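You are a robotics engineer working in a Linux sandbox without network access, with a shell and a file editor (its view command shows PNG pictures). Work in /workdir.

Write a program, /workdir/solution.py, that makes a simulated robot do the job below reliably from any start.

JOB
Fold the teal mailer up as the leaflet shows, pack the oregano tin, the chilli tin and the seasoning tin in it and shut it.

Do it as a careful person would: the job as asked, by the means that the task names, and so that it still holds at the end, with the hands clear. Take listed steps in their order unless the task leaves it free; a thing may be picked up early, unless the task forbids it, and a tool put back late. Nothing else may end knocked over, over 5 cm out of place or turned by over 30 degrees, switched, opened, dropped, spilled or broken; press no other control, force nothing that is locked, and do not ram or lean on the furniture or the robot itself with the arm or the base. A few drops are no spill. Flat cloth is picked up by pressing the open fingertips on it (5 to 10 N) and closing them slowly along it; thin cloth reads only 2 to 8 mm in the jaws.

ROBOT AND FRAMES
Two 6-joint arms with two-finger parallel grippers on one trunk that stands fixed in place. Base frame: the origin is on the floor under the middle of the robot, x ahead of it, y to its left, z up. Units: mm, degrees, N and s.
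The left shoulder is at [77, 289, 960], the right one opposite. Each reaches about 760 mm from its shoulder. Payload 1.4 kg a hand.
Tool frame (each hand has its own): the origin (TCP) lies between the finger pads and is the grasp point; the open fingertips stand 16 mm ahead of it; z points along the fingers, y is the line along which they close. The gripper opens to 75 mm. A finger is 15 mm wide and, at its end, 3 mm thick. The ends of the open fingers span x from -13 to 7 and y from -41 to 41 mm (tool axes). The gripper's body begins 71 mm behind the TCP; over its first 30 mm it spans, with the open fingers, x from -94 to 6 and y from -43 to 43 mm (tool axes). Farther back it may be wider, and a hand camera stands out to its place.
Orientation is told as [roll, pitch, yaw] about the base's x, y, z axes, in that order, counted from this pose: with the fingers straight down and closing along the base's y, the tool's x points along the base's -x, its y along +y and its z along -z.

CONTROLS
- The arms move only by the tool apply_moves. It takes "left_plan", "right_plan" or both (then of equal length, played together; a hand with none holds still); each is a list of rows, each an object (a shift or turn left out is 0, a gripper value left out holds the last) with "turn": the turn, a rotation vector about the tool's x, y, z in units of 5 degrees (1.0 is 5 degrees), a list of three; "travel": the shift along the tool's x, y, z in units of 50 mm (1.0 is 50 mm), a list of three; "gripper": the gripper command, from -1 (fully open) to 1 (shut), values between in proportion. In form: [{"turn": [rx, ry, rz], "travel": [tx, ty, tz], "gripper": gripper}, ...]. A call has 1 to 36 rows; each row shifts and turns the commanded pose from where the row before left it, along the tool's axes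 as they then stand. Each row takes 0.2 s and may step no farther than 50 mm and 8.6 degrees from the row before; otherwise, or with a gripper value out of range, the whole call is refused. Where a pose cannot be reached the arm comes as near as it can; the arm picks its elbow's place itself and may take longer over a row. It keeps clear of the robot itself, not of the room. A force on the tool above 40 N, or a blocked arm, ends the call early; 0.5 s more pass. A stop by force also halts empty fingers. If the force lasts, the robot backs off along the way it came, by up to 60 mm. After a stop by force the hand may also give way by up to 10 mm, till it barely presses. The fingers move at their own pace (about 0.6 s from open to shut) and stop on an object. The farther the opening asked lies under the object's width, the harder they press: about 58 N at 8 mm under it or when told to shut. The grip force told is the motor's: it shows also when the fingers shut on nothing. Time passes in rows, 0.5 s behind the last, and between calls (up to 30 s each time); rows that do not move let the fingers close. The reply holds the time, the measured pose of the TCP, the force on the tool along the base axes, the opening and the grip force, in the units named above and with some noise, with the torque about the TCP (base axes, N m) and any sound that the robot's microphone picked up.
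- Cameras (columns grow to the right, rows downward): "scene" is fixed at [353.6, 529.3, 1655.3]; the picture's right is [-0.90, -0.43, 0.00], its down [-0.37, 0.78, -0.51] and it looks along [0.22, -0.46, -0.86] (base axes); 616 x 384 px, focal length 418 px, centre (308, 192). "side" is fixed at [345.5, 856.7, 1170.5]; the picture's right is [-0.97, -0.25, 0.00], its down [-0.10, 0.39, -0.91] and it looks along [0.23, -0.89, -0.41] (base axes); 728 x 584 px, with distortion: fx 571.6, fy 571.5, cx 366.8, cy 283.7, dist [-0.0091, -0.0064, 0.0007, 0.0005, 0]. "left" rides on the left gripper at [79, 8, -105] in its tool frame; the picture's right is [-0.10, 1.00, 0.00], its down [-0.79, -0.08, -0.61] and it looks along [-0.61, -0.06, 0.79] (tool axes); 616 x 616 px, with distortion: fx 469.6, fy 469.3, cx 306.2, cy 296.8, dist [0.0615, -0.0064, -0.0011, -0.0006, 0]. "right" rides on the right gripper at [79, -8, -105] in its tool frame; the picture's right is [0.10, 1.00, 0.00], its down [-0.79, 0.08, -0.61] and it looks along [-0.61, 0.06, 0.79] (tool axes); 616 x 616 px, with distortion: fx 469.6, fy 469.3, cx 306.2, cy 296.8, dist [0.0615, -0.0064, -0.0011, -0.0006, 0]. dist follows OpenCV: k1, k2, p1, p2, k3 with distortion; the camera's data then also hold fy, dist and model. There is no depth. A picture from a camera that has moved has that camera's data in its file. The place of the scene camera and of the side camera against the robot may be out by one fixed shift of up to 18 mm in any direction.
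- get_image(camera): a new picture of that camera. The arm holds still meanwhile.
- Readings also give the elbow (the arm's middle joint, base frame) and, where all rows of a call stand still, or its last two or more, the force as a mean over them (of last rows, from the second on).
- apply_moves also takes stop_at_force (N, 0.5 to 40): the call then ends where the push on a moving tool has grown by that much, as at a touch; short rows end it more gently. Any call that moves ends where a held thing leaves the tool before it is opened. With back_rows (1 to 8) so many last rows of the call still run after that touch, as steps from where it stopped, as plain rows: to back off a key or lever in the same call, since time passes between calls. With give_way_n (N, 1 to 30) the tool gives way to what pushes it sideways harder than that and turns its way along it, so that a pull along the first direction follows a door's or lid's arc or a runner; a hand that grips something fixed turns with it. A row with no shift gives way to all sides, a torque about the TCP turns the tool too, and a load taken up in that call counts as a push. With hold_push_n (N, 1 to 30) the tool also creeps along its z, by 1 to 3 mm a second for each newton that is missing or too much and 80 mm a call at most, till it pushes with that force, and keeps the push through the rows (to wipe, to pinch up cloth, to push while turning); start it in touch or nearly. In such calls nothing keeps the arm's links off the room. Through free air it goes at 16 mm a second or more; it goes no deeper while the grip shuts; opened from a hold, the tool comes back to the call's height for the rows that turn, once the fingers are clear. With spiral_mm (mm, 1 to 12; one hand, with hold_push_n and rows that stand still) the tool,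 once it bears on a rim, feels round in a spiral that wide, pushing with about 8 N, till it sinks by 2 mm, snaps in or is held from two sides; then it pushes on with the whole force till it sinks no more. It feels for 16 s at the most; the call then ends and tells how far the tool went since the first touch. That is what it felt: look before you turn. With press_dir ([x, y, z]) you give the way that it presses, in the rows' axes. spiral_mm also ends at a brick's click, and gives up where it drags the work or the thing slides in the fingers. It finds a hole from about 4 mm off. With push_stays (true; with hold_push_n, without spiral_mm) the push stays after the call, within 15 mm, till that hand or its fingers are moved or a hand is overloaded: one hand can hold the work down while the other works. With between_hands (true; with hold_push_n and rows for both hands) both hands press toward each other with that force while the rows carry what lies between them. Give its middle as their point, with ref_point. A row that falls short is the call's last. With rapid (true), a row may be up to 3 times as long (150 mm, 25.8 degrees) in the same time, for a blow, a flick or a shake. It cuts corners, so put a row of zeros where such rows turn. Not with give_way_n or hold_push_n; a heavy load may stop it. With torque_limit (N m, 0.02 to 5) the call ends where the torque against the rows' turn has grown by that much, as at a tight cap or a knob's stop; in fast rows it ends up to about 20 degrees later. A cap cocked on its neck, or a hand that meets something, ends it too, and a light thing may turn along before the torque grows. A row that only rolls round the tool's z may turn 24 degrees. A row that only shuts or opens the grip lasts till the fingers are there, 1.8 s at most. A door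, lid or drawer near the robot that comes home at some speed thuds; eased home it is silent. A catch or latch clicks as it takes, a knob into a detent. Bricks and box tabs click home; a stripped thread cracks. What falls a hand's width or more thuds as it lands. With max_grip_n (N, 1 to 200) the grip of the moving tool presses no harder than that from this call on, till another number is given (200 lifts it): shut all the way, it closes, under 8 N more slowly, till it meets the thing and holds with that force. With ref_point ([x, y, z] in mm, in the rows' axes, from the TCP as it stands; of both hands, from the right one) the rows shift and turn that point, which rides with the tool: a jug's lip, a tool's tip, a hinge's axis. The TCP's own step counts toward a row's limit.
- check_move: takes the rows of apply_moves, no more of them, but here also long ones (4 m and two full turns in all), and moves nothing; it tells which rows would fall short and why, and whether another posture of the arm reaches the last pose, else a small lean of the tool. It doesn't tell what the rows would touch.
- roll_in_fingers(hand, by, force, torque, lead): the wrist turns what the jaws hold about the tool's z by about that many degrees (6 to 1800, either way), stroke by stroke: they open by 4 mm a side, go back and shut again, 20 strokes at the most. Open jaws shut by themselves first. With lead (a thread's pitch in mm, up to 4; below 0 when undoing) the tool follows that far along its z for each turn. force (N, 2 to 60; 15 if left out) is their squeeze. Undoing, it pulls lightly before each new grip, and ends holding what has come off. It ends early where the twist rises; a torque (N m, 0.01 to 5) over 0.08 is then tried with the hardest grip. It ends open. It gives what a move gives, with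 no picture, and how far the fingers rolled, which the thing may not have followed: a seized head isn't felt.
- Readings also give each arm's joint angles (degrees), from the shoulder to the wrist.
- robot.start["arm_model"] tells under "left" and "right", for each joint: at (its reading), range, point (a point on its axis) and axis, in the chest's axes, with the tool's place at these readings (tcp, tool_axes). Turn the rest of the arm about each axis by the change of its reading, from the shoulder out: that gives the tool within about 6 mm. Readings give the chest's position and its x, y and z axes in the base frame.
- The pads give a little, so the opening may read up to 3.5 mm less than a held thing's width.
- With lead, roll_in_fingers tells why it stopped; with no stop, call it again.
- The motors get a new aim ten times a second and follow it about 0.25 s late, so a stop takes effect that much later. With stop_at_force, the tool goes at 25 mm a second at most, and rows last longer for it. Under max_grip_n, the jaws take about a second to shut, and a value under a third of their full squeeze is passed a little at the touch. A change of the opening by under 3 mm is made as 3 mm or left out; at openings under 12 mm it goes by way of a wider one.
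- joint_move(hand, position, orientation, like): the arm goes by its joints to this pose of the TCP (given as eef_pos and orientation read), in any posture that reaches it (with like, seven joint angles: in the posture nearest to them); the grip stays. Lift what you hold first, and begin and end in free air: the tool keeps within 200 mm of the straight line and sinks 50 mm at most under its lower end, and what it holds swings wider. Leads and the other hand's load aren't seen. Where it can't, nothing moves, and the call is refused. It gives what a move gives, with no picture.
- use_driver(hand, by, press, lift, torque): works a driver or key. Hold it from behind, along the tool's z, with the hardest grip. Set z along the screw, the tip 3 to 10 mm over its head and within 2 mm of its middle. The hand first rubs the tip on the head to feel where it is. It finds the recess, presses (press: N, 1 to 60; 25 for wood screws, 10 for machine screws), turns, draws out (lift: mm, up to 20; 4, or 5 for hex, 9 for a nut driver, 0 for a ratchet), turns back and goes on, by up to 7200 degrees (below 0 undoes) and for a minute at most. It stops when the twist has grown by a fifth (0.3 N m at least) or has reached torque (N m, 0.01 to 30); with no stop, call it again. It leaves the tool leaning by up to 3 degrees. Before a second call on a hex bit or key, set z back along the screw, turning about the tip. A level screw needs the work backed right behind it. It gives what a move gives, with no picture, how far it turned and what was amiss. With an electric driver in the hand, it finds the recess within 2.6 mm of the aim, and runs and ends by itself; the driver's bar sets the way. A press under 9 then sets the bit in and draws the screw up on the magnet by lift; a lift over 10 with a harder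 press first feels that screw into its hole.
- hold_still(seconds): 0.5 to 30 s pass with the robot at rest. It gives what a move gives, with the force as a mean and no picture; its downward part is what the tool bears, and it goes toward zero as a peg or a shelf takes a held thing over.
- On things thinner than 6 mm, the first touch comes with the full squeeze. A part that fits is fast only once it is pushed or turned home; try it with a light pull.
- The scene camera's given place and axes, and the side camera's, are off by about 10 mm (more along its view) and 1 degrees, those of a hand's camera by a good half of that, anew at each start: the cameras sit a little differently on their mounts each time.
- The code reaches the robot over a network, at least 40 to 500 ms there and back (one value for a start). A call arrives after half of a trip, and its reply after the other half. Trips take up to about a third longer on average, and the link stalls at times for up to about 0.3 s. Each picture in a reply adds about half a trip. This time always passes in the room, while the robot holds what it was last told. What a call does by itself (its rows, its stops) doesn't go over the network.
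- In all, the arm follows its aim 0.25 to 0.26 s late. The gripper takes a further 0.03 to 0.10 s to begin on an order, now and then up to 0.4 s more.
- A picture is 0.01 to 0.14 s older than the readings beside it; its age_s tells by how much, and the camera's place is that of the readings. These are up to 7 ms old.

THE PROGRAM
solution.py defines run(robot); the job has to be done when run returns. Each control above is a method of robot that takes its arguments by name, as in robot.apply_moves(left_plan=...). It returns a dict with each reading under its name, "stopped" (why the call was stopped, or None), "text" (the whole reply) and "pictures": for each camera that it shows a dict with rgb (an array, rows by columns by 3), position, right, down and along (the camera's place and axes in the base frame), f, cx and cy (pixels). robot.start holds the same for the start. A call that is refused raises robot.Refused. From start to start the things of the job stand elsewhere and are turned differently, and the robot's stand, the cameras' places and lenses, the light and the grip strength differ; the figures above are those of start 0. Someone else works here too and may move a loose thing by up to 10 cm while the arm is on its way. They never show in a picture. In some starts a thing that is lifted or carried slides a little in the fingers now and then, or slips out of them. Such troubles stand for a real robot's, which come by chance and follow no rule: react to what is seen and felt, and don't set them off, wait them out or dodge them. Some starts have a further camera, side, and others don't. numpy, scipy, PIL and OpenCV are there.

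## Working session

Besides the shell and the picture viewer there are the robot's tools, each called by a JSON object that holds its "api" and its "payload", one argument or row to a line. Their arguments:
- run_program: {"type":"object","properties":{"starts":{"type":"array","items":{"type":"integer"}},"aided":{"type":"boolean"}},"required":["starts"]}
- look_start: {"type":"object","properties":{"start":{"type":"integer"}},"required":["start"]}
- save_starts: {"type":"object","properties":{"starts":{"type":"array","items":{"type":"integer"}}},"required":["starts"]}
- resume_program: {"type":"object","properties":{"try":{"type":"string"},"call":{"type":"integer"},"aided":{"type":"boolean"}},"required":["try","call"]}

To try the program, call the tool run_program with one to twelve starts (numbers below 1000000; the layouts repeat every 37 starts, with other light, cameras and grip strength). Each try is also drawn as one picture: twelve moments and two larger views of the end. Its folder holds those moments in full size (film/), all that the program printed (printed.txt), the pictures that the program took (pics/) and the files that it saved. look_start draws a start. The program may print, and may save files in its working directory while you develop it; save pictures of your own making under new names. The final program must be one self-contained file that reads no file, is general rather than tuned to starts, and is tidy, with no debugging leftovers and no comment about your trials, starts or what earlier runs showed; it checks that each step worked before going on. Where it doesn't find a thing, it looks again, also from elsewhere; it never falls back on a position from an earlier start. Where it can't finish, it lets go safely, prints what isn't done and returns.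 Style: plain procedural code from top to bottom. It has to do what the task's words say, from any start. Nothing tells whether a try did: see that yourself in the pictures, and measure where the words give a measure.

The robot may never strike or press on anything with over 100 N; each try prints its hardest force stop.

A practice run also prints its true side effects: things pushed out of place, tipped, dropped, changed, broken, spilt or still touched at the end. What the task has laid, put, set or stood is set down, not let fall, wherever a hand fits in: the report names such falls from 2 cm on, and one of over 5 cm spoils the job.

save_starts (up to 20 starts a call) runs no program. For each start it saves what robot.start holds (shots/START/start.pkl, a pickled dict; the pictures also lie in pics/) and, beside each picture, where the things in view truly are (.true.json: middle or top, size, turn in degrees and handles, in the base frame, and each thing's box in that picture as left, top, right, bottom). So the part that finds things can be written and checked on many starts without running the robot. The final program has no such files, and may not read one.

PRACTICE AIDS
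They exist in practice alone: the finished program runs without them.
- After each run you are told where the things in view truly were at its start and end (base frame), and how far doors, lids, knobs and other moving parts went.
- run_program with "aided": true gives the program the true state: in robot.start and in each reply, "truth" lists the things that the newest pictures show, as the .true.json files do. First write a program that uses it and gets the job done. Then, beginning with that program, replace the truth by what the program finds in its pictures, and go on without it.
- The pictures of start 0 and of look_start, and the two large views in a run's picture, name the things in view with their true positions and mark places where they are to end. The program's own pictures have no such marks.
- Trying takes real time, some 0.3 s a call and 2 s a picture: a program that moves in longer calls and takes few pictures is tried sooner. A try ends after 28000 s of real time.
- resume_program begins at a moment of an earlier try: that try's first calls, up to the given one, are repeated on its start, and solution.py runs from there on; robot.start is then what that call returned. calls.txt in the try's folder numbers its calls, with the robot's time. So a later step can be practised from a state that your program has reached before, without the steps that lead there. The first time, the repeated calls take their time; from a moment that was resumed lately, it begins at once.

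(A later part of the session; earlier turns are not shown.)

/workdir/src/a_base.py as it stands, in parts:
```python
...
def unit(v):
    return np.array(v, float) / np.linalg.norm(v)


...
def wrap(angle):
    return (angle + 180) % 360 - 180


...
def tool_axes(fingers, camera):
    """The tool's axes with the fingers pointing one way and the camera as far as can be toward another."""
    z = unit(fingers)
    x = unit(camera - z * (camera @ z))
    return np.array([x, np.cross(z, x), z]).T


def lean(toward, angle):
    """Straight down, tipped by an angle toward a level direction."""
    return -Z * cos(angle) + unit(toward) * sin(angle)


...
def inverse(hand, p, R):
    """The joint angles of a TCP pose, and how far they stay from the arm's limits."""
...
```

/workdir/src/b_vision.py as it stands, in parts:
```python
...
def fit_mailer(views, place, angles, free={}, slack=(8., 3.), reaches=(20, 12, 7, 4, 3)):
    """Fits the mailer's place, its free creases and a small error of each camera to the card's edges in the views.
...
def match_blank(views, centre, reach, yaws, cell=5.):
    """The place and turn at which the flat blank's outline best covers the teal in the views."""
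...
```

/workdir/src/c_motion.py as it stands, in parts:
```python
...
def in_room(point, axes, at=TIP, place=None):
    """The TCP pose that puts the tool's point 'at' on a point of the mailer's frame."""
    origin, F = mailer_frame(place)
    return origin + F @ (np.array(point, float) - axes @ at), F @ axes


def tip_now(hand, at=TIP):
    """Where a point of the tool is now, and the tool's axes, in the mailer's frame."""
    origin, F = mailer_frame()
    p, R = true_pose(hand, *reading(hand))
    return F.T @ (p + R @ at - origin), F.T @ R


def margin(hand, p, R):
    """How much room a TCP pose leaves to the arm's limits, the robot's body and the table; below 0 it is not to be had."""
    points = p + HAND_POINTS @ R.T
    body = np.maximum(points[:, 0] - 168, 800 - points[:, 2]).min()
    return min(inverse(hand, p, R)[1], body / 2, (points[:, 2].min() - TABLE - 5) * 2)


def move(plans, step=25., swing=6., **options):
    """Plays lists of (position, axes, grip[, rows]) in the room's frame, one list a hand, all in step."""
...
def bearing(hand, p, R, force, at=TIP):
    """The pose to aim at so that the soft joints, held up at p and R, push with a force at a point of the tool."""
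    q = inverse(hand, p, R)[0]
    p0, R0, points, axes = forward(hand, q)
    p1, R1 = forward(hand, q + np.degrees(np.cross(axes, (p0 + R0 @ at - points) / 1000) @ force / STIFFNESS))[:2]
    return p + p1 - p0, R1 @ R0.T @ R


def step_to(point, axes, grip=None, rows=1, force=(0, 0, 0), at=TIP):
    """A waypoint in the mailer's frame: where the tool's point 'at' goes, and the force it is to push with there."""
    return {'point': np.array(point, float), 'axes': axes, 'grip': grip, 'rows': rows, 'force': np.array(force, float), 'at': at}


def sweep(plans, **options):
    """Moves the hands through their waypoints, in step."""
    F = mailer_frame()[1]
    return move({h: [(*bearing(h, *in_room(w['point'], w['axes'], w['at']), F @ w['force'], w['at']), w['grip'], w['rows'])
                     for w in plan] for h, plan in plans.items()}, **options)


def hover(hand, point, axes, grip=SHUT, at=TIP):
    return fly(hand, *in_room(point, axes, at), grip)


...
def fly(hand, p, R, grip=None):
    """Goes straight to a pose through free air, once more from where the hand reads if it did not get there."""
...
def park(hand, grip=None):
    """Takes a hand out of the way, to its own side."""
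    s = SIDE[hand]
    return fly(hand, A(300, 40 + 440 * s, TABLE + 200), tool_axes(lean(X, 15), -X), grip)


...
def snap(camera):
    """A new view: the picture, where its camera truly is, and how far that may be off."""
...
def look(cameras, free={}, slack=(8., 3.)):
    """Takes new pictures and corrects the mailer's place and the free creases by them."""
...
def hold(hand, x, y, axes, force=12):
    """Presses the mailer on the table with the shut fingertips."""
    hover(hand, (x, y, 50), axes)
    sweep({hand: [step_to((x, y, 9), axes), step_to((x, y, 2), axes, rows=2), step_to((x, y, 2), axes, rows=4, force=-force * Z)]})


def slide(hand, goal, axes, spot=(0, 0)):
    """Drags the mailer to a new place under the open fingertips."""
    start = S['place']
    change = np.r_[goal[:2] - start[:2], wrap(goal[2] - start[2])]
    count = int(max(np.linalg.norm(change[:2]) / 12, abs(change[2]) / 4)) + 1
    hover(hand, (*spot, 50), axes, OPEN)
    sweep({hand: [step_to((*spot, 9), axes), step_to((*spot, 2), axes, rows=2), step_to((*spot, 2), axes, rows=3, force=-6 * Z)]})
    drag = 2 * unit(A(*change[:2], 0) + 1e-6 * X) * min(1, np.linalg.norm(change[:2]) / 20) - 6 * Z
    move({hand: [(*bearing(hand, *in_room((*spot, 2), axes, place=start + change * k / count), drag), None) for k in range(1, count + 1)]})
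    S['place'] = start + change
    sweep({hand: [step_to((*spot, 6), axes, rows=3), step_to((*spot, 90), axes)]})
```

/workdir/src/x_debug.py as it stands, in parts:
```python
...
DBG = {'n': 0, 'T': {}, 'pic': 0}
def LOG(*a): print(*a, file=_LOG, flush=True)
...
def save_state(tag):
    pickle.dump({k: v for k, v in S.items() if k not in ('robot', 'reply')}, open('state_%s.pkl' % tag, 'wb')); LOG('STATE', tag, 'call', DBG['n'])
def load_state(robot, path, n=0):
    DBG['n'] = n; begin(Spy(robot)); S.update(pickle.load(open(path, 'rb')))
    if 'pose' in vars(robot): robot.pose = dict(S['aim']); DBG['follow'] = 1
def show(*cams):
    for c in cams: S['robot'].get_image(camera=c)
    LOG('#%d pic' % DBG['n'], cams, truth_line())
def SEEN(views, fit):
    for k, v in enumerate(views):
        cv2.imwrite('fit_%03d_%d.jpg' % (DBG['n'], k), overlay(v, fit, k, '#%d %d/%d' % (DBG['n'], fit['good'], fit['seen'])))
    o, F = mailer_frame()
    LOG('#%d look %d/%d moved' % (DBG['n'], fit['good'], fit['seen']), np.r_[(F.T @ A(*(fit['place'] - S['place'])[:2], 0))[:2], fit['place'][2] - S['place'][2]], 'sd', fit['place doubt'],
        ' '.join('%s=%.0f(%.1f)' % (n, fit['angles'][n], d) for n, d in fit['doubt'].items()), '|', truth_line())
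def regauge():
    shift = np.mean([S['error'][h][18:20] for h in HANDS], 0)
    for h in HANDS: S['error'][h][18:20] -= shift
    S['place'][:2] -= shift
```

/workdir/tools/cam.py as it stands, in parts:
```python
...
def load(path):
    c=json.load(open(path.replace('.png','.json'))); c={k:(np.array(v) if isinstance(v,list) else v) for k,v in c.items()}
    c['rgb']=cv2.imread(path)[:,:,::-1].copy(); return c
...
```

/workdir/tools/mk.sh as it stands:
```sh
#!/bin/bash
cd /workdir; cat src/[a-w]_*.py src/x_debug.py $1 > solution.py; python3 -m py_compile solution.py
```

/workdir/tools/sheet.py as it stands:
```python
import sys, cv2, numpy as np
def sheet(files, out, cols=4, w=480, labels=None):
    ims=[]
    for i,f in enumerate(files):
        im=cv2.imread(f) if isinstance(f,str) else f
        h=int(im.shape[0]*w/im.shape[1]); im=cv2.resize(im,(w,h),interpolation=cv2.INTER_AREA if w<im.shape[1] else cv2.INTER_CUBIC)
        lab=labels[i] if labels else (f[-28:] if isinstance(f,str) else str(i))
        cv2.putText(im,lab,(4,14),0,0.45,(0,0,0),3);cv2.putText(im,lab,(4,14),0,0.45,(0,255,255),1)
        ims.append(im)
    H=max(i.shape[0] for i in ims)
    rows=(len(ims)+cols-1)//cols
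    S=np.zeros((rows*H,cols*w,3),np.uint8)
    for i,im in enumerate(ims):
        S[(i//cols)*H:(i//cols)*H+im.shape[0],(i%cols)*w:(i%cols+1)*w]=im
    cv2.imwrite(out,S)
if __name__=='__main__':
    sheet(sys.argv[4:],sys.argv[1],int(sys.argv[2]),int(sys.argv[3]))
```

{"api": "resume_program", "payload": {
  "try": "runs/011_start12",
  "call": 57,
  "aided": true
}}

```text
start 12: the program ran to its end; ended at 243 s after 81 calls; force stops 0; side effects: gift is still touched; picture: runs/016_start12/film.png
truly, at the start (base frame, mm): teal mailer middle [379.0, 58.0, 741.0], turned -66.0 degrees; oregano tin middle [316.0, -319.0, 753.0], turned -66.0 degrees; teal mailer inside top [383.0, 60.0, 743.0], turned -66.0 degrees; chilli tin middle [390.0, -296.0, 753.0], turned -83.0 degrees; seasoning tin middle [465.0, -273.0, 753.0], turned -69.0 degrees; teal mailer front wall middle [297.0, 21.0, 741.0], turned to 0.0 degrees (shut 90.0, open 0.0); teal mailer left front ear middle [248.0, 132.0, 741.0], turned to -0.0 degrees (shut 90.0, open 0.0); teal mailer left outer wall middle [326.0, 177.0, 741.0], turned to -0.0 degrees (shut 90.0, open 0.0); teal mailer right front ear middle [348.0, -89.0, 741.0], turned to -0.0 degrees (shut 90.0, open 0.0); teal mailer left wall top middle [312.0, 209.0, 741.0], turned to 0.0 degrees (shut 90.0, open 0.0); narrow packing tray middle [390.0, -296.0, 745.0], turned -73.0 degrees; teal mailer right outer wall middle [433.0, -60.0, 741.0], turned to -0.0 degrees (shut 90.0, open 0.0); teal mailer back wall middle [462.0, 96.0, 741.0], turned to -0.0 degrees (shut 90.0, open 0.0); teal mailer left inner wall middle [297.0, 240.0, 741.0], turned to 0.0 degrees (shut 90.0, open 0.0); teal mailer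 left back ear middle [411.0, 206.0, 741.0], turned to 0.0 degrees (shut 90.0, open 0.0); teal mailer right wall top middle [447.0, -92.0, 741.0], turned to 0.0 degrees (shut 90.0, open 0.0)
truly, at the end (base frame, mm): teal mailer middle [387.0, 79.0, 741.0], turned -64.0 degrees; oregano tin middle [316.0, -319.0, 753.0], turned -66.0 degrees; teal mailer inside top [391.0, 81.0, 743.0], turned -64.0 degrees; chilli tin middle [390.0, -296.0, 753.0], turned -83.0 degrees; seasoning tin middle [465.0, -273.0, 753.0], turned -69.0 degrees; teal mailer front wall middle [306.0, 39.0, 742.0], turned to 0.0 degrees (shut 90.0, open 0.0); teal mailer left outer wall middle [330.0, 196.0, 741.0], turned to 0.0 degrees (shut 90.0, open 0.0); teal mailer back wall middle [469.0, 119.0, 741.0], turned to -0.0 degrees (shut 90.0, open 0.0); teal mailer left front ear middle [254.0, 148.0, 742.0], turned to 0.0 degrees (shut 90.0, open 0.0); teal mailer left back ear middle [414.0, 227.0, 742.0], turned to 0.0 degrees (shut 90.0, open 0.0); teal mailer left lid wing middle [500.0, 257.0, 742.0], turned to 0.0 degrees (shut 90.0, open 0.0); teal mailer left wall top middle [315.0, 227.0, 741.0], turned to -0.0 degrees (shut 90.0, open 0.0); teal mailer right outer wall middle [445.0, -38.0, 741.0], turned to 0.0 degrees (shut 90.0, open 0.0); teal mailer right front ear middle [361.0, -69.0, 742.0], turned to 0.0 degrees (shut 90.0, open 0.0); teal mailer left inner wall middle [300.0, 258.0, 741.0], turned to -0.0 degrees (shut 90.0, open 0.0); teal mailer right back ear middle [521.0, 9.0, 742.0], turned to 0.0 degrees (shut 90.0, open 0.0)
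truly, parts that move: teal mailer front wall turns from 90 (shut) to 0 (open) degrees: 0 at the start, 0 to 0 on the way, 0 at the end; teal mailer left front ear turns from 90 (shut) to 0 (open) degrees: -0 at the start, -0 to -0 on the way, 0 at the end; teal mailer left outer wall turns from 90 (shut) to 0 (open) degrees: -0 at the start, -0 to -0 on the way, 0 at the end; teal mailer right front ear turns from 90 (shut) to 0 (open) degrees: -0 at the start, -0 to -0 on the way, 0 at the end; teal mailer left wall top turns from 90 (shut) to 0 (open) degrees: 0 at the start, 0 to 0 on the way, -0 at the end; teal mailer right outer wall turns from 90 (shut) to 0 (open) degrees: -0 at the start, -0 to -0 on the way, 0 at the end; teal mailer back wall turns from 90 (shut) to 0 (open) degrees: -0 at the start, -0 to -0 on the way, -0 at the end; teal mailer left inner wall turns from 90 (shut) to 0 (open) degrees: 0 at the start, 0 to 0 on the way, -0 at the end
```

```bash
cd /workdir && cat exp/e5.py exp/e6.py tools/mock.py tools/sides.py tools/last.sh
```

```text
def find_blank():
    views = [snap(c) for c in ('scene', 'left', 'right')]
    _, x, y, yaw = match_blank(views, (420, 120), 300, np.arange(-180, 180, 5), 8.)
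    S['place'] = A(x, y, yaw)
    LOG('coarse', S['place'], truth_line())
    park('right', SHUT)
    fly('left', A(min(x, 400) - 20, y, TABLE + 200), tool_axes(lean(X, 5), -X), SHUT)
    view = snap('left')
    _, x, y, yaw = match_blank([view], S['place'][:2], 100, yaw + np.arange(-16, 17, 2), 4.)
    fit = fit_mailer([view], A(x, y, yaw), {})
    S['place'] = fit['place']; LOG('fine', S['place'], fit['good'], fit['seen'])


def run(robot):
    import time
    begin(Spy(robot)); DBG['quiet'] = 1
    find_blank()
    for hand in HANDS:
        t = time.time()
        LOG(hand, calibrate(hand), time.time() - t); LOG(np.array2string(S['error'][hand], precision=2))
        park(hand)
    save_state('cal')


def hold(hand, x, y, axes, force=12):
    hover(hand, (x, y, 50), axes)
    sweep({hand: [step_to((x, y, 9), axes), step_to((x, y, 2), axes, rows=2), step_to((x, y, 2), axes, rows=4, force=-force * Z)]})


def run(robot):
    load_state(robot, '/workdir/runs/011_start12/state_cal.pkl', 57); regauge()
    hold('right', -50, -20, tool_axes(lean(A(-.55, 1, 0), 35), A(.8, -1, 0)))
    W = lambda a: Rx(-a) @ tool_axes(lean(X, 28), -X)
    hover('left', (-104, 236, 80), W(12)); look(['left'])
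    sweep({'left': [step_to((-104, 232, 10), W(12)), step_to((-104, 231, -1), W(12), rows=3)]}); show('left')
    sweep({'left': [step_to((-102, 226, 0), W(12), rows=5, force=-5 * Y)]})
    for y, z, a, f in ((224, 20, 12, 4.5), (215, 50, 18, 3.5), (195, 88, 22, 2.5), (160, 122, 24, 1.5), (120, 142, 24, 1), (80, 148, 20, .5), (45, 140, 15, 0), (15, 120, 10, 0)):
        sweep({'left': [step_to((-100, y, z), W(a), rows=4, force=-f * Y)]}); show('side')
    sweep({'left': [step_to(p, W(0)) for p in ((-100, 90, 165), (-130, 190, 160), (-200, 220, 150))]}); show('side', 'scene')
    save_state('a')
"""usage: mock.py START  -- runs solution.py against a kinematic stand-in (no physics) to catch crashes"""
import sys,os,pickle,runpy,copy,numpy as np,cv2
os.makedirs('/tmp/mock',exist_ok=True); os.chdir('/tmp/mock')
G=runpy.run_path('/workdir/solution.py'); G=G['run'].__globals__
s=int(sys.argv[1]); st=pickle.load(open(f'/workdir/shots/{s}/start.pkl','rb')); T=pickle.load(open('/workdir/an/layouts.pkl','rb'))[s]
from scipy.spatial.transform import Rotation as Rot
class Robot:
    class Refused(Exception): pass
    def __init__(self):
        self.start=st; self.pose={h:G['reading'](h,st) for h in G['HANDS']}; self.t=0; self.w={h:75. for h in self.pose}; self.n=0
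        self.mount={h:(R.T@(G['camera_pose'](st['pictures'][h])[0]-p),R.T@G['camera_pose'](st['pictures'][h])[1]) for h,(p,R) in self.pose.items()}
        self.place=np.array([*T['teal mailer']['centre'][:2],T['teal mailer']['yaw']]); self.angles={}
    def reply(self,text=''):
        r={'stopped':None,'text':text,'time':self.t,'pictures':{}}
        for h,(p,R) in self.pose.items():
            r[h+'_eef_pos']=p.tolist(); r[h+'_orientation']=Rot.from_matrix(R@np.diag([-1.,1,-1])).as_euler('xyz',degrees=True).tolist()
            r[h+'_force']=[0,0,0]; r[h+'_width']=self.w[h]; r[h+'_grasp_force']=0
        return r
    def apply_moves(self,left_plan=None,right_plan=None,**k):
        self.n+=1
        for h,plan in (('left',left_plan),('right',right_plan)):
            if not plan: continue
            assert 1<=len(plan)<=36; p,R=self.pose[h]; worst=(99,)
            for i,row in enumerate(plan):
                t=np.array(row.get('travel',[0,0,0]))*50; v=np.array(row.get('turn',[0,0,0]))*5
                assert np.linalg.norm(t)<=50 and np.linalg.norm(v)<=8.6,(t,v)
                p=p+R@t; R=R@G['turn'](v); worst=min(worst,(round(float(G['margin'](h,p,R)),1),i,G['inverse'](h,p,R)[0].round().tolist(),p.round().tolist()))
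                if 'gripper' in row: self.w[h]=(1-row['gripper'])*37.5
            if worst[0]<2: print('call',self.n,h,'margin',worst)
            self.pose[h]=(p,R)
        self.t+=.2*len(left_plan or right_plan)+.5
        return self.reply()
    def hold_still(self,seconds): self.t+=seconds; return self.reply()
    def get_image(self,camera):
        self.n+=1; pic={k:v for k,v in st['pictures'][camera].items()}
        if camera in self.pose:
            p,R=self.pose[camera]; ax=R@self.mount[camera][1]; pic.update(position=p+R@self.mount[camera][0],right=ax[:,0],down=ax[:,1],along=ax[:,2])
        eye,ax=G['camera_pose'](pic); im=np.full(pic['rgb'].shape,(215,185,140),np.uint8)
        place,angles=(G['S']['place'],G['S']['angles']) if G['DBG'].get('follow') else (self.place,self.angles)
        o,F=G['mailer_frame'](place)
        for n,(R,t) in G['panel_poses'](angles).items():
            O=np.array(G['PANELS'][n][3],float); O=np.concatenate([np.linspace(a,b,8,endpoint=False) for a,b in zip(O,np.roll(O,-1,0))])
            C=((np.c_[O,np.full(len(O),1.45)]@R.T+t)@F.T+o-eye)@ax; C=C[C[:,2]>20]
            if len(C)>2: cv2.fillPoly(im,[np.int32(np.clip(G['pixels'](pic,C),-3000,3000)*16)],(70,180,185),cv2.LINE_AA,4)
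        pic['rgb']=im; return {'pictures':{camera:pic},'text':'','stopped':None}
r=Robot(); G['run'](r); print('sim time',r.t,'calls',r.n)
import sys,glob,cv2; sys.path.insert(0,'/workdir/tools')
from sheet import sheet
D=sorted(glob.glob('/workdir/runs/*'))[-1]
x0,y0,x1,y1=map(int,sys.argv[1:5]); n=int(sys.argv[5]) if len(sys.argv)>5 else 12; pat=sys.argv[6] if len(sys.argv)>6 else 'side'
fs=[f for f in sorted(glob.glob(D+'/pics/*%s.png'%pat)) if '/000_' not in f][-n:]
sheet([cv2.imread(f)[y0:y1,x0:x1] for f in fs],'/workdir/view/a.png',4 if n<=12 else 5,400 if n<=12 else 360,[f[-12:] for f in fs])
#!/bin/bash
# usage: last.sh [cols] [width] [pattern] [tail]
D=$(ls -d /workdir/runs/* | sort -V | tail -1); echo $D
cut -c1-330 $D/log.txt | tail -${4:-60}; tail -8 $D/printed.txt | cut -c1-250
python3 /workdir/tools/sheet.py /workdir/view/a.png ${1:-4} ${2:-480} $(ls $D/pics/${3:-*}.png | grep -v '/000_' | tail -${5:-16})
```

```bash
cd /workdir && cut -c1-250 runs/016_start12/log.txt; cat runs/016_start12/printed.txt | tail
```

```text
#58 t120 L[-0.7  0.1 50.8] F[-8. -3. -0.] w75 | M[379  58 741] y-66 t0  
#59 t122 L[0.1 0.  1.3] F[4. 0. 7.] w74 | M[379  58 741] y-66 t0  
#60 t124 L[-27.1  41.8   0.7] F[-5. -5.  7.] w74 | M[387  79 741] y-64 t0  
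#61 t127 L[-2.6 -2.1 87.1] F[-2. -1. -1.] w75 | M[387  79 741] y-64 t0  
#62 look 4/116 moved [-0.8 -1.5  2.8] sd [4.3 4.6 1.9]  | M[387  79 741] y-64 t0 
#63 t129 L[-119.   150.5  100. ] F[3. 1. 1.] w0 | M[387  79 741] y-64 t0  
#64 look 6/167 moved [2.  1.4 1.3] sd [3.5 3.2 0.6]  | M[387  79 741] y-64 t0 
#65 t133 R[-30.  -23.4  52.9] F[-1. -8.  1.] w0 | M[387  79 741] y-64 t0  
#66 t136 R[-33.1 -25.1  -0.1] F[ 0. -2. 12.] w0 | M[387  79 741] y-64 t0  
STATE held call 66
--- shut12
#67 t138 L[-107.5  230.8   59.9] F[-7. -6. -0.] w0 | M[387  79 741] y-64 t0  
#68 look 1/124 moved [-2.4 -2.8  1. ] sd [6.5 4.9 2.4]  | M[387  79 741] y-64 t0 
#69 t141 L[-105.9  213.5   -1.5] F[-6. -3.  2.] w0 | M[387  79 741] y-64 t0  
#70 t143 L[-107.1  211.8   -0.3] F[ 5.  7. -2.] w0 | M[387  79 741] y-64 t0  
#71 t144 L[-107.9  206.9    5.9] F[-2. -1. -1.] w0 | M[387  79 741] y-64 t0  
#72 pic ('left',) M[387  79 741] y-64 t0 
#73 t146 L[-108.5  207.    18.2] F[ 5.  6. -2.] w0 | M[387  79 741] y-64 t0  
#74 pic ('left',) M[387  79 741] y-64 t0 
#75 t150 L[-108.1  230.5   58.3] F[ 5.  5. -2.] w0 | M[387  79 741] y-64 t0  
--- shut0
#76 t151 L[-108.9  229.5   58.8] F[ 7.  5. -2.] w0 | M[387  79 741] y-64 t0  
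#77 look 2/89 moved [ 0.9 -0.  -0.4] sd [6.8 7.6 2.1]  | M[387  79 741] y-64 t0 
#78 t155 L[-105.7  215.8   -1.9] F[0. 2. 1.] w0 | M[387  79 741] y-64 t0  
#79 t156 L[-105.7  214.9   -1.7] F[-5. -1.  0.] w0 | M[387  79 741] y-64 t0  
#80 t158 L[-108.8  209.2    4.2] F[-0.  1. -0.] w0 | M[387  79 741] y-64 t0  
#81 pic ('left',) M[387  79 741] y-64 t0 
#82 t159 L[-108.3  207.8   16.7] F[-0.  0. -2.] w0 | M[387  79 741] y-64 t0  
#83 pic ('left',) M[387  79 741] y-64 t0 
#84 t163 L[-110.2  232.    56.2] F[ 0. -1. -2.] w0 | M[387  79 741] y-64 t0  
--- shut-15
#85 t164 L[-108.3  230.3   57.3] F[ 3.  2. -1.] w0 | M[387  79 741] y-64 t0  
#86 look 0/51 moved [0. 0. 0.] sd [8. 8. 3.]  | M[387  79 741] y-64 t0 
#87 t168 L[-103.3  217.9   -1.8] F[0. 2. 1.] w0 | M[387  79 741] y-64 t0  
#88 t169 L[-104.5  215.4   -1.2] F[ 3.  2. -3.] w0 | M[387  79 741] y-64 t0  
#89 t171 L[-105.4  212.5    4.5] F[-0.  1. -1.] w0 | M[387  79 741] y-64 t0  
#90 pic ('left',) M[387  79 741] y-64 t0 
#91 t173 L[-106.2  211.8   16.4] F[ 1.  1. -2.] w0 | M[387  79 741] y-64 t0  
#92 pic ('left',) M[387  79 741] y-64 t0 
#93 t176 L[-109.   232.9   54.8] F[ 0. -1. -2.] w0 | M[387  79 741] y-64 t0  
--- shut25
#94 t178 L[-105.9  230.2   60.2] F[-3. -3.  1.] w0 | M[387  79 741] y-64 t0  
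#95 look 0/138 moved [-0.4 -0.   0. ] sd [7.9 8.  3. ]  | M[387  79 741] y-64 t0 
#96 t182 L[-105.6  211.7   -0.3] F[2. 3. 1.] w0 | M[387  79 741] y-64 t0  
#97 t183 L[-105.6  207.     1.3] F[-4. -3.  0.] w0 | M[387  79 741] y-64 t0  
#98 t185 L[-107.4  205.5    7.9] F[-1.  0. -1.] w0 | M[387  79 741] y-64 t0  
#99 pic ('left',) M[387  79 741] y-64 t0 
#100 t187 L[-107.   205.    20.8] F[-0.  1. -2.] w0 | M[387  79 741] y-64 t0  
#101 pic ('left',) M[387  79 741] y-64 t0 
#102 t190 L[-108.4  232.    58.4] F[-2. -1. -2.] w0 | M[387  79 741] y-64 t0  
--- pad6
#103 t191 L[-105.3  228.3   58.8] F[ 3.  4. -0.] w75 | M[387  79 741] y-64 t0  
#104 look 2/103 moved [-0.2 -0.8  0.5] sd [7.4 2.4 1.2]  | M[387  79 741] y-64 t0 
#105 t195 L[-105.9  212.4   -1.6] F[-6. -3.  3.] w75 | M[387  79 741] y-64 t0  
#106 t197 L[-105.3  208.7   -1.4] F[-2. -1.  0.] w75 | M[387  79 741] y-64 t0  
#107 t198 L[-107.1  207.4    3.6] F[ 1.  0. -1.] w75 | M[387  79 741] y-64 t0  
#108 pic ('left',) M[387  79 741] y-64 t0 
#109 t200 L[-105.4  206.3   16.7] F[ 4.  4. -4.] w75 | M[387  79 741] y-64 t0  
#110 pic ('left',) M[387  79 741] y-64 t0 
#111 t203 L[-108.7  230.3   55.7] F[ 0.  1. -4.] w75 | M[387  79 741] y-64 t0  
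--- pad15
#112 t204 L[-107.4  231.1   62. ] F[-1. -3.  0.] w75 | M[387  79 741] y-64 t0  
#113 look 3/114 moved [-0.5 -0.9  0.6] sd [3.8 2.5 0.5]  | M[387  79 741] y-64 t0 
#114 t208 L[-104.7  215.2   -1.1] F[4. 5. 2.] w75 | M[387  79 741] y-64 t0  
#115 t210 L[-106.1  210.6   -0.1] F[-2. -1.  1.] w75 | M[387  79 741] y-64 t0  
#116 t211 L[-108.9  208.3    6. ] F[-0.  1. -2.] w75 | M[387  79 741] y-64 t0  
#117 pic ('left',) M[387  79 741] y-64 t0 
#118 t213 L[-107.1  207.2   17.5] F[ 1.  1. -3.] w75 | M[387  79 741] y-64 t0  
#119 pic ('left',) M[387  79 741] y-64 t0 
#120 t216 L[-108.6  230.9   56.2] F[ 2.  2. -2.] w75 | M[387  79 741] y-64 t0  
--- pad30
#121 t218 L[-106.4  230.8   60. ] F[-1. -2. -2.] w75 | M[387  79 741] y-64 t0  
#122 look 11/164 moved [-0.1 -0.5  2.2] sd [2.9 2.2 0.5]  | M[387  79 741] y-64 t0 
#123 t222 L[-104.9  211.1    0.3] F[-0.  1.  0.] w75 | M[387  79 741] y-64 t0  
#124 t223 L[-105.3  206.9    2.1] F[-4. -4.  0.] w75 | M[387  79 741] y-64 t0  
#125 t225 L[-106.7  205.5    9.1] F[-1. -0. -1.] w75 | M[387  79 741] y-64 t0  
#126 pic ('left',) M[387  79 741] y-64 t0 
#127 t226 L[-106.6  205.5   21.6] F[ 0.  0. -1.] w75 | M[387  79 741] y-64 t0  
#128 pic ('left',) M[387  79 741] y-64 t0 
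#129 t230 L[-107.2  231.7   58.1] F[ 1.  1. -2.] w75 | M[387  79 741] y-64 t0  
--- pad15 light
#130 t231 L[-106.4  229.7   58.1] F[ 3.  2. -1.] w75 | M[387  79 741] y-64 t0  
#131 look 3/111 moved [-0.7  2.5  1.3] sd [4.9 2.7 0.4]  | M[387  79 741] y-64 t0 
#132 t235 L[-105.6  220.    -1.3] F[-4. -2.  1.] w75 | M[387  79 741] y-64 t0  
#133 t236 L[-106.2  218.7   -0.6] F[-1. -0. -0.] w75 | M[387  79 741] y-64 t0  
#134 t238 L[-107.   216.3    4.8] F[ 2.  1. -1.] w75 | M[387  79 741] y-64 t0  
#135 pic ('left',) M[387  79 741] y-64 t0 
#136 t240 L[-106.7  215.8   17.7] F[ 1.  0. -1.] w75 | M[387  79 741] y-64 t0  
#137 pic ('left',) M[387  79 741] y-64 t0 
#138 t243 L[-109.2  232.3   54.5] F[-3. -3. -3.] w75 | M[387  79 741] y-64 t0  
```

View /workdir/runs/016_start12/film.png

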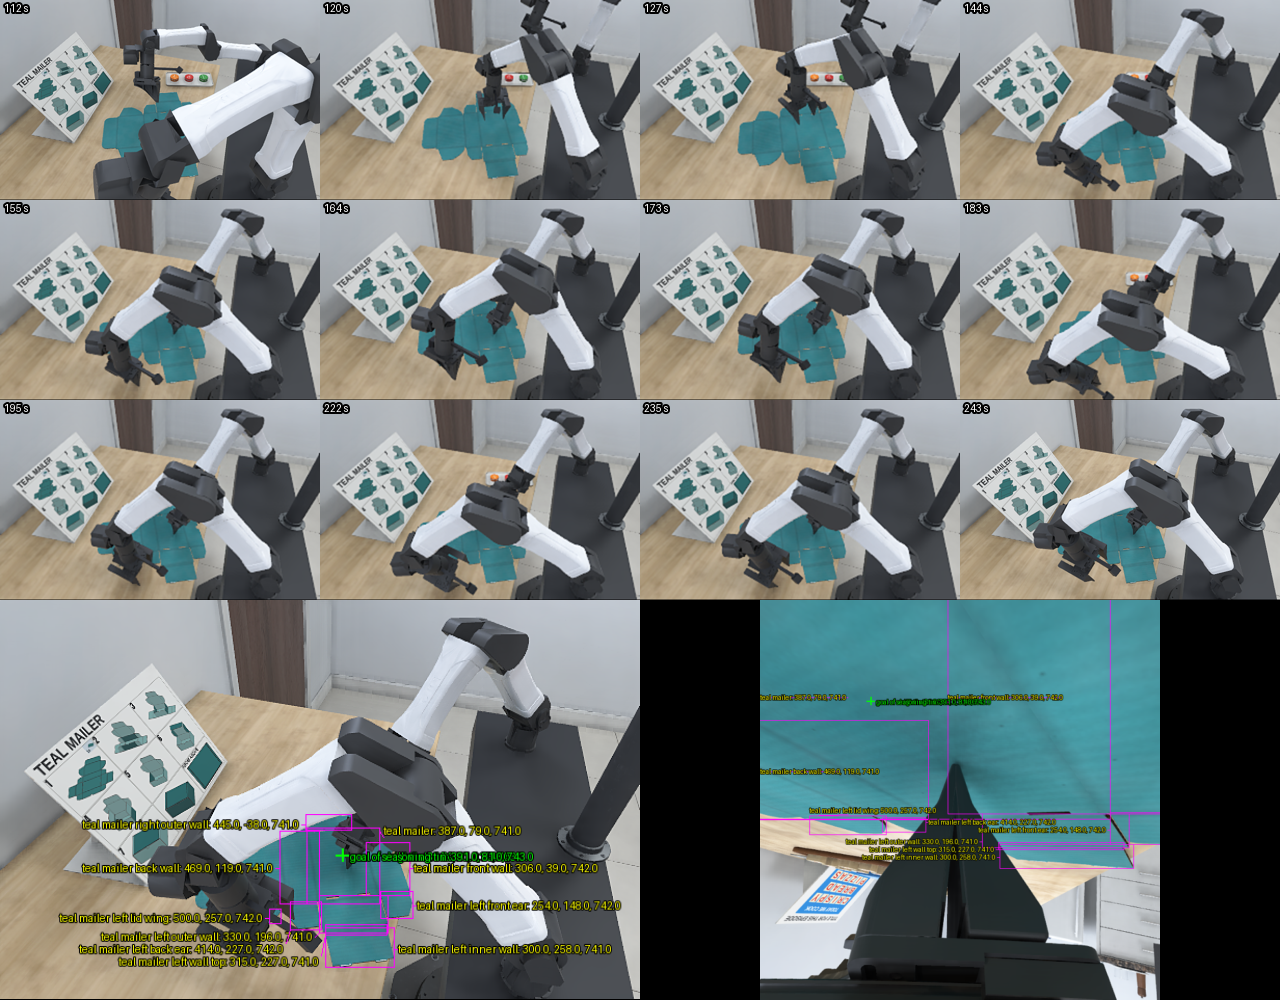

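```bash
cd /workdir && python3 - <<'E'
s=open('src/c_motion.py').read()
i=s.index('def slide(')
s=s[:i]+'''def drag(goal, spots, axes, force=6):
    """Drags the mailer to a new place under shut fingertips; axes are the tools' axes in the room."""
    start = S['place']
    change = np.r_[goal[:2] - start[:2], wrap(goal[2] - start[2])]
    count = int(max(np.linalg.norm(change[:2]) / 12, abs(change[2]) / 3)) + 1

    def at(hand, share, height, push=0., pull=0.):
        spot = lambda s: in_room((*spots[hand], height), Rz(-(start + change * s)[2]) @ axes[hand], place=start + change * s)
        return (*bearing(hand, *spot(share), pull * unit(spot(share + .01)[0] - spot(share)[0]) - push * Z), SHUT)

    for hand in spots:
        fly(hand, *at(hand, 0, 45)[:2], SHUT)
    move({h: [at(h, 0, 9), (*at(h, 0, 2), 2), (*at(h, 0, 2, force), 3)] + [at(h, k / count, 2, force, .5 * force) for k in range(count + 1)]
          + [(*at(h, 1, 2, force, .5 * force), 2)] for h in spots})
    S['place'] = start + change
    move({h: [(*at(h, 1, 2, force), 2), (*at(h, 1, 5), 3), at(h, 1, 60)] for h in spots})
'''
open('src/c_motion.py','w').write(s)
E
cat >> src/x_debug.py <<'E'
def refind(cams):
    views = [snap(c) for c in cams]
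    _, x, y, yaw = match_blank(views, S['place'][:2], 60, S['place'][2] + np.arange(-30, 31, 2), 4.)
    fit = fit_mailer(views, A(x, y, yaw), S['angles']); SEEN(views, fit); S['place'] = fit['place']
E
cat > exp/e8.py <<'E'


def run(robot):
    load_state(robot, '/workdir/runs/011_start12/state_cal.pkl', 57); regauge()
    drag(A(390, 110, -30), {'left': (-130, 0), 'right': (130, 0)}, {'left': tool_axes(-Z, -Y), 'right': tool_axes(lean(A(1, 1, 0), 15), -X)})
    park('right'); hover('left', (-60, 110, 130), tool_axes(-Z, -X)); refind(['left'])
    hold('right', -30, -20, tool_axes(lean(A(-.1, 1, 0), 33), A(.3, -1, 0)), 12); save_state('held')
    n = unit([-.33, .945, 0]); t = np.cross(Z, n); e = A(-104, 223.1, 0)
    for name, a, grip, down, f in (('shut12', 12, SHUT, 1.5, 4), ('shut0', 0, SHUT, 1.5, 4), ('shut-15', -15, SHUT, 1.5, 4), ('shut25', 25, SHUT, 1.5, 4), ('pad6', 6, OPEN, 1.5, 4), ('pad15', 15, OPEN, 1.5, 4), ('pad30', 30, OPEN, 1.5, 4), ('pad15 light', 15, OPEN, 1.5, 2)):
        R = tool_axes(lean(-n, a), t)
        at = TIP if grip == SHUT else TIP + A(0, 38.5 * np.sign(R[:, 1] @ n), 0)
        LOG('---', name); DBG['at'] = at
        hover('left', e + 8 * n + 60 * Z, R, grip, at); look(['left'])
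        sweep({'left': [step_to(e + 8 * n + 8 * Z, R, at=at), step_to(e + 8 * n, R, rows=3, at=at, force=-down * Z),
                        step_to(e + 2 * n, R, rows=6, at=at, force=-down * Z - f * n)]})
        for z, d in ((10, 0), (22, 1)):
            sweep({'left': [step_to(e + (2 - d) * n + z * Z, R, rows=4, at=at, force=-f * n)]})
            if z: show('left')
        sweep({'left': [step_to(e + 2 * n + 3 * Z, R, rows=3, at=at, force=-f * n), step_to(e + 12 * n + 6 * Z, R, rows=3, at=at), step_to(e + 12 * n + 60 * Z, R, at=at)]})
E
tools/mk.sh exp/e8.py && python3 tools/mock.py 12
```

```text
call 4 right margin (-0.1, 7, [34.0, 78.0, 14.0, 69.0, 87.0, 34.0], [513.0, 45.0, 826.0])
sim time 97.19999999999996 calls 73
```

```bash
cd /workdir && sed -i "s/'right': tool_axes(lean(A(1, 1, 0), 15), -X)/'right': tool_axes(lean(A(1, 1, 0), 25), -X)/; s/'right': (130, 0)/'right': (110, -30)/; s/'left': (-130, 0)/'left': (-130, 20)/" exp/e8.py && tools/mk.sh exp/e8.py && python3 tools/mock.py 12
```

```text
sim time 96.99999999999996 calls 73
```

{"api": "resume_program", "payload": {
  "try": "runs/011_start12",
  "call": 57,
  "aided": true
}}

```text
start 12: the program ran to its end; ended at 244 s after 73 calls; force stops 0; side effects: gift is still touched; picture: runs/017_start12/film.png
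truly, at the start (base frame, mm): teal mailer middle [379.0, 58.0, 741.0], turned -66.0 degrees; oregano tin middle [316.0, -319.0, 753.0], turned -66.0 degrees; teal mailer inside top [383.0, 60.0, 743.0], turned -66.0 degrees; chilli tin middle [390.0, -296.0, 753.0], turned -83.0 degrees; seasoning tin middle [465.0, -273.0, 753.0], turned -69.0 degrees; teal mailer front wall middle [297.0, 21.0, 741.0], turned to 0.0 degrees (shut 90.0, open 0.0); teal mailer left front ear middle [248.0, 132.0, 741.0], turned to -0.0 degrees (shut 90.0, open 0.0); teal mailer left outer wall middle [326.0, 177.0, 741.0], turned to -0.0 degrees (shut 90.0, open 0.0); teal mailer right front ear middle [348.0, -89.0, 741.0], turned to -0.0 degrees (shut 90.0, open 0.0); teal mailer left wall top middle [312.0, 209.0, 741.0], turned to 0.0 degrees (shut 90.0, open 0.0); narrow packing tray middle [390.0, -296.0, 745.0], turned -73.0 degrees; teal mailer right outer wall middle [433.0, -60.0, 741.0], turned to -0.0 degrees (shut 90.0, open 0.0); teal mailer back wall middle [462.0, 96.0, 741.0], turned to -0.0 degrees (shut 90.0, open 0.0); teal mailer left inner wall middle [297.0, 240.0, 741.0], turned to 0.0 degrees (shut 90.0, open 0.0); teal mailer left back ear middle [411.0, 206.0, 741.0], turned to 0.0 degrees (shut 90.0, open 0.0); teal mailer right wall top middle [447.0, -92.0, 741.0], turned to 0.0 degrees (shut 90.0, open 0.0)
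truly, at the end (base frame, mm): teal mailer middle [390.0, 87.0, 741.0], turned -44.0 degrees; oregano tin middle [316.0, -319.0, 753.0], turned -66.0 degrees; teal mailer inside top [392.0, 89.0, 743.0], turned -44.0 degrees; chilli tin middle [390.0, -296.0, 753.0], turned -83.0 degrees; seasoning tin middle [465.0, -273.0, 753.0], turned -69.0 degrees; teal mailer front wall middle [327.0, 22.0, 742.0], turned to 0.0 degrees (shut 90.0, open 0.0); teal mailer left lid wing middle [436.0, 293.0, 742.0], turned to 0.1 degrees (shut 90.0, open 0.0); teal mailer left outer wall middle [296.0, 177.0, 742.0], turned to 0.0 degrees (shut 90.0, open 0.0); teal mailer left front ear middle [241.0, 107.0, 742.0], turned to 0.0 degrees (shut 90.0, open 0.0); teal mailer back wall middle [453.0, 152.0, 742.0], turned to 0.0 degrees (shut 90.0, open 0.0); teal mailer lid middle [515.0, 215.0, 742.0], turned to -0.0 degrees (shut 90.0, open 0.0); teal mailer left back ear middle [365.0, 235.0, 742.0], turned to 0.0 degrees (shut 90.0, open 0.0); teal mailer tuck flap middle [574.0, 277.0, 742.0], turned to -0.0 degrees (shut 90.0, open 0.0); teal mailer left wall top middle [271.0, 201.0, 742.0], turned to 0.1 degrees (shut 90.0, open 0.0); teal mailer right front ear middle [414.0, -62.0, 742.0], turned to 0.0 degrees (shut 90.0, open 0.0); teal mailer right outer wall middle [483.0, -4.0, 741.0], turned to 0.0 degrees (shut 90.0, open 0.0)
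truly, parts that move: teal mailer front wall turns from 90 (shut) to 0 (open) degrees: 0 at the start, 0 to 0 on the way, 0 at the end; teal mailer left front ear turns from 90 (shut) to 0 (open) degrees: -0 at the start, -0 to -0 on the way, 0 at the end; teal mailer left outer wall turns from 90 (shut) to 0 (open) degrees: -0 at the start, -0 to -0 on the way, 0 at the end; teal mailer right front ear turns from 90 (shut) to 0 (open) degrees: -0 at the start, -0 to -0 on the way, 0 at the end; teal mailer left wall top turns from 90 (shut) to 0 (open) degrees: 0 at the start, 0 to 0.1 on the way, 0.1 at the end; teal mailer right outer wall turns from 90 (shut) to 0 (open) degrees: -0 at the start, -0 to -0 on the way, 0 at the end; teal mailer back wall turns from 90 (shut) to 0 (open) degrees: -0 at the start, -0 to 4 on the way, 0 at the end; teal mailer left inner wall turns from 90 (shut) to 0 (open) degrees: 0 at the start, 0 to 0 on the way, 0 at the end
```

```bash
cd /workdir && cat > tools/lg.sh <<'E'
#!/bin/bash
D=$(ls -d /workdir/runs/* | sort -V | tail -1); echo $D
cut -c1-260 $D/log.txt | sed -E 's/M\[[^]]*\] y[-0-9]* t0//; s/ +/ /g; s/\[ /[/g; s/\. / /g; s/\.\]/]/g' | tail -${1:-80}; tail -5 $D/printed.txt | cut -c1-250
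E
chmod +x tools/lg.sh; head -12 $(ls -d runs/* | tail -1)/log.txt | cut -c1-200; tools/lg.sh 200 | tail -n +12
```

```text
#58 t120 L[-131.3   18.4   45.1] F[-3. -2.  1.] w0 | M[379  58 741] y-66 t0  
#59 t123 R[109.1 -31.7  46.7] F[ 0. -4.  2.] w0 | M[379  58 741] y-66 t0  
#60 t128 L[-151.4  -20.3    1.5] F[-1.  2.  7.] w0 R[77.  74.   0.9] F[ 2. -6.  5.] w0 | M[390  87 741] y-44 t0  
#61 t130 L[-133.3   20.1   56.3] F[-3.  1. -3.] w0 R[109.1 -32.4  56.3] F[-3. -8. -1.] w0 | M[390  87 742] y-44 t0  
#62 t134 R[ 179.3 -484.9  183.4] F[0. 1. 1.] w0 | M[390  87 742] y-44 t0  
#63 t138 L[-59.5 111.9 130.7] F[7. 2. 1.] w0 | M[390  87 742] y-44 t0  
#64 look 158/170 moved [ -2.9 -22.  -13.4] sd [1.4 1.2 0.3]  | M[390  87 742] y-44 t0 
#65 t142 R[-27.8 -17.1  49.6] F[ 1. -7.  2.] w0 | M[390  87 742] y-44 t0  
#66 t145 R[-30.5 -22.7   0.4] F[-1.  2. 10.] w0 | M[390  87 741] y-44 t0  
STATE held call 66
--- shut12
#67 t146 L[-106.9  231.9   59.9] F[-5. -7. -1.] w0 | M[390  87 741] y-44 t0  
--- shut12
#67 t146 L[-106.9 231.9 59.9] F[-5 -7 -1] w0 | 
#68 look 110/123 moved [-0.9 -0.9 -0.4] sd [1.7 1.1 0.3] | 
#69 t150 L[-105.2 222.6 -1 ] F[-1 4 0] w0 | 
#70 t152 L[-105.4 223.1 4.6] F[-1 3 -1] w0 | 
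#71 pic ('left',) 
#72 t154 L[-105.6 222 15.6] F[-1 3 -1] w0 | back=4 lid=3 
#73 pic ('left',) back=4 lid=3
#74 t158 L[-108.6 233 57.4] F[-5 -7 -1] w0 | 
--- shut0
#75 t159 L[-107.1 230.7 57.6] F[5 5 0] w0 | 
#76 look 86/90 moved [0.3 1.4 0.1] sd [1.7 1.2 0.3] | 
#77 t163 L[-106 222 -1.6] F[3 8 -1] w0 | 
#78 t164 L[-106.6 221.7 3.8] F[-1 3 -2] w0 | 
#79 pic ('left',) 
#80 t166 L[-106.4 220.6 16.2] F[-2 3 -1] w0 | back=4 lid=3 
#81 pic ('left',) back=4 lid=3
#82 t170 L[-110.6 235.8 57.1] F[-1 -2 -2] w0 | 
--- shut-15
#83 t171 L[-108.2 230.8 57.9] F[4 3 -0] w0 | 
#84 look 50/51 moved [1.6 0.3 0.3] sd [1.8 1.2 0.3] | 
#85 t175 L[-104.9 224.1 -2.3] F[-0 3 1] w0 | 
#86 t177 L[-108.5 215.3 2.1] F[-2 1 -1] w0 | 
#87 pic ('left',) 
#88 t179 L[-106.7 210.9 13.7] F[-1 -0 -1] w0 | 
#89 pic ('left',) 
#90 t182 L[-107.9 234.2 54.6] F[-1 -1 -2] w0 | 
--- shut25
#91 t184 L[-105.1 233.3 59.1] F[-4 -7 -1] w0 | 
#92 look 120/150 moved [-2.6 0.6 -0.2] sd [1.8 1.1 0.3] | 
#93 t188 L[-103.6 221.7 0 ] F[5 13 -1] w0 | 
#94 t190 L[-106.4 210.1 7.4] F[2 3 -1] w0 | 
#95 pic ('left',) 
#96 t192 L[-105.4 206.9 18.9] F[1 2 -1] w0 | 
#97 pic ('left',) 
#98 t195 L[-105.9 234.6 57.9] F[-4 -8 -0] w0 | 
--- pad6
#99 t196 L[-106.6 231 56.1] F[7 8 -1] w75 | 
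#100 look 96/101 moved [2.2 -0.8 0.2] sd [1.6 1.2 0.3] | 
#101 t200 L[-105.5 221.1 -1.8] F[-1 3 0] w75 | 
#102 t202 L[-105.4 221.2 5.5] F[5 9 -4] w75 | back=2 
#103 pic ('left',) back=2
#104 t204 L[-105.9 220.2 15.8] F[-1 3 -2] w75 | back=4 lid=3 
#105 pic ('left',) back=4 lid=3
#106 t207 L[-109.1 234.6 56.7] F[1 0 -2] w75 | 
--- pad15
#107 t208 L[-106.8 232.6 60.7] F[-6 -9 -0] w75 | 
#108 look 104/111 moved [-0.6 0.6 0.2] sd [1.7 1.1 0.3] | 
#109 t212 L[-103.5 220.7 -1.4] F[-8 -4 2] w75 | 
#110 t214 L[-103.5 221.6 6.1] F[5 8 -2] w75 | back=2 
#111 pic ('left',) back=2
#112 t216 L[-104 220.7 15.6] F[4 8 -4] w75 | back=4 lid=2 
#113 pic ('left',) back=4 lid=2
#114 t219 L[-108.5 232.9 55.6] F[-0 -0 -1] w75 | 
--- pad30
#115 t221 L[-107.4 232 60.6] F[-3 -5 1] w75 | 
#116 look 158/181 moved [-0.5 -0.1 -0.1] sd [1.7 1.1 0.3] | 
#117 t225 L[-103.9 221 -0.7] F[-4 -1 1] w75 | 
#118 t226 L[-107.9 206.5 8 ] F[-4 -9 1] w75 | 
#119 pic ('left',) 
#120 t229 L[-107.1 205.7 20.6] F[6 8 -2] w75 | 
#121 pic ('left',) 
#122 t232 L[-108.1 234 58.2] F[0 -1 -2] w75 | 
--- pad15 light
#123 t233 L[-106.9 233.1 58.7] F[7 9 -1] w75 | 
#124 look 101/111 moved [0.4 -1.4 -0.1] sd [1.7 1.1 0.3] | 
#125 t237 L[-104.9 222.9 -1.2] F[0 2 1] w75 | 
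#126 t239 L[-105.2 222.8 3.2] F[-1 2 -1] w75 | 
#127 pic ('left',) 
#128 t241 L[-108.9 216.4 16 ] F[-0 -0 -1] w75 | 
#129 pic ('left',) 
#130 t244 L[-109.5 232.7 55.1] F[0 -1 -0] w75 | 
```

```bash
cd /workdir
python3 - <<'E'
import pickle
T=pickle.load(open('/workdir/an/layouts.pkl','rb'))
for s in range(37):
    t=T[s]; m=t['teal mailer']; tr=[v for k,v in t.items() if 'tray' in k]
    print(s,[int(c) for c in m['centre'][:2]],int(m['yaw']),'|',[int(c) for c in tr[0]['centre'][:2]] if tr else '',int(tr[0]['yaw']) if tr else '',end='   ' if s%3<2 else '\n')
E
cat > exp/e9.py <<'E'


def chain(b, l, r, x):
    return A(x, 59 + 63 * cos(b) + r * cos(b + l), 63 * sin(b) + r * sin(b + l))


def run(robot):
    load_state(robot, '/workdir/runs/017_start12/state_held.pkl', 66)
    sweep({'right': [step_to((-30, -20, 60), tip_now('right')[1], rows=4)]})
    hold('right', -20, -45, tool_axes(lean(Y, 50), X), 12)
    n = unit([-.33, .945, 0]); t = np.cross(Z, n); e = A(-104, 223.1, 0)
    R = tool_axes(lean(-n, 6), t)
    hover('left', e + 8 * n + 60 * Z, R); look(['left'])
    sweep({'left': [step_to(e + 8 * n + 8 * Z, R), step_to(e + 8 * n, R, rows=3, force=-1.5 * Z), step_to(e + 2 * n, R, rows=6, force=-1.5 * Z - 4.5 * n)]})
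    for b, f in ((8, 4.5), (16, 4.5), (24, 4), (32, 3.5), (40, 3)):
        l = .7 * b; d = Rx(b + l) @ n
        sweep({'left': [step_to(chain(b, l, 101, -104) + 2 * n, R, rows=4, force=-f * d)]}); show('side')
    sweep({'left': [step_to(chain(b, .7 * b, 101, -104) + 2 * n, R, rows=3, force=-3 * Rx(1.7 * b) @ n) for b in (32, 24, 18)] + [step_to(chain(18, 13, 130, -114), R, rows=3)]}); show('side')
    save_state('a')
E
tools/mk.sh exp/e9.py && python3 tools/mock.py 12
```

```text
0 [430, 158] -112 |     1 [365, 45] -31 | [358, -267] 149   2 [377, 174] -46 | [533, -267] -47
3 [309, 145] -46 |     4 [411, 109] -91 | [535, -185] -68   5 [403, 215] -89 |  
6 [449, 67] -105 |     7 [470, 219] -95 | [412, -164] 81   8 [437, 240] -65 |  
9 [419, 217] -64 |     10 [346, 259] -97 |     11 [380, 200] -69 |  
12 [379, 58] -66 | [390, -296] -73   13 [402, 106] -124 |     14 [417, 237] -113 |  
15 [436, 163] -67 | [477, -214] 172   16 [404, 169] -121 |     17 [335, 258] -79 |  
18 [355, 300] -74 |     19 [375, 60] -120 | [453, -254] -133   20 [327, 234] -112 |  
21 [364, 181] -133 | [377, -135] -112   22 [459, 67] -123 |     23 [388, 127] 172 | [490, -319] 171
24 [409, 164] -90 |     25 [407, 233] -32 |     26 [325, 221] -110 | [327, -140] -69
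27 [304, -9] -100 | [421, -288] 109   28 [436, 248] -77 |     29 [460, 338] -52 |  
30 [459, 200] -61 | [413, -159] -75   31 [333, 223] -105 | [443, -262] -61   32 [476, 210] -94 |  
33 [398, 148] -82 |     34 [375, 304] -106 |     35 [360, 177] -49 | [423, -163] -126
36 [449, 128] -55 |     call 3 right margin (-37.0, 7, [65.0, 46.0, 136.0, -38.0, 101.0, -77.0], [291.0, 20.0, 707.0])
sim time 23.300000000000004 calls 18
```

```bash
cd /workdir && cat > tools/env.py <<'E'
import runpy,os,numpy as np
os.makedirs('/tmp/mock',exist_ok=True); os.chdir('/tmp/mock')
G=runpy.run_path('/workdir/solution.py'); G=G['run'].__globals__
globals().update(G)
E
python3 - <<'E'
exec(open('/workdir/tools/env.py').read())
S['place']=A(390,87,-44)
for d in (A(0,1,0),A(-.3,1,0),A(.3,1,0)):
  for a in (40,50):
    for c in (X,-X,-Y):
        p,R=in_room((-20,-45,2),tool_axes(lean(d,a),c)); print(d,a,c,round(margin('right',p,R)),inverse('right',p,R)[0].round())
E
```

```text
[0. 1. 0.] 40 [1. 0. 0.] 18 [ 62.  40. 125. -24. 100. -78.]
[0. 1. 0.] 40 [-1. -0. -0.] 19 [ 47.  39. 128. -28.  91.  91.]
[0. 1. 0.] 40 [-0. -1. -0.] 26 [ 54.  38. 118. -16.  95.   6.]
[0. 1. 0.] 50 [1. 0. 0.] 10 [ 63.  44. 132. -45. 103. -79.]
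[0. 1. 0.] 50 [-1. -0. -0.] 14 [ 47.  44. 135. -49.  91.  91.]
[0. 1. 0.] 50 [-0. -1. -0.] -9 [ 54.  39. 128. -37.  96.   5.]
[-0.3  1.   0. ] 40 [1. 0. 0.] 27 [ 56.  38. 127. -25.  86. -82.]
[-0.3  1.   0. ] 40 [-1. -0. -0.] 24 [ 42.  42. 125. -25.  77.  87.]
[-0.3  1.   0. ] 40 [-0. -1. -0.] 30 [ 48.  39. 117. -15.  80.  10.]
[-0.3  1.   0. ] 50 [1. 0. 0.] 17 [ 56.  42. 135. -47.  85. -84.]
[-0.3  1.   0. ] 50 [-1. -0. -0.] -1 [ 41.  46. 131. -45.  73.  86.]
[-0.3  1.   0. ] 50 [-0. -1. -0.] -7 [ 46.  40. 127. -35.  77.  14.]
[0.3 1.  0. ] 40 [1. 0. 0.] 11 [ 66.  44. 118. -16. 113. -73.]
[0.3 1.  0. ] 40 [-1. -0. -0.] 16 [ 53.  38. 127. -23. 105.  96.]
[0.3 1.  0. ] 40 [-0. -1. -0.] 24 [ 59.  40. 114. -10. 109.   3.]
[0.3 1.  0. ] 50 [1. 0. 0.] -1 [ 68.  47. 124. -34. 119. -74.]
[0.3 1.  0. ] 50 [-1. -0. -0.] 13 [ 55.  42. 135. -44. 109.  96.]
[0.3 1.  0. ] 50 [-0. -1. -0.] -7 [ 62.  41. 122. -28. 114.  -3.]
```

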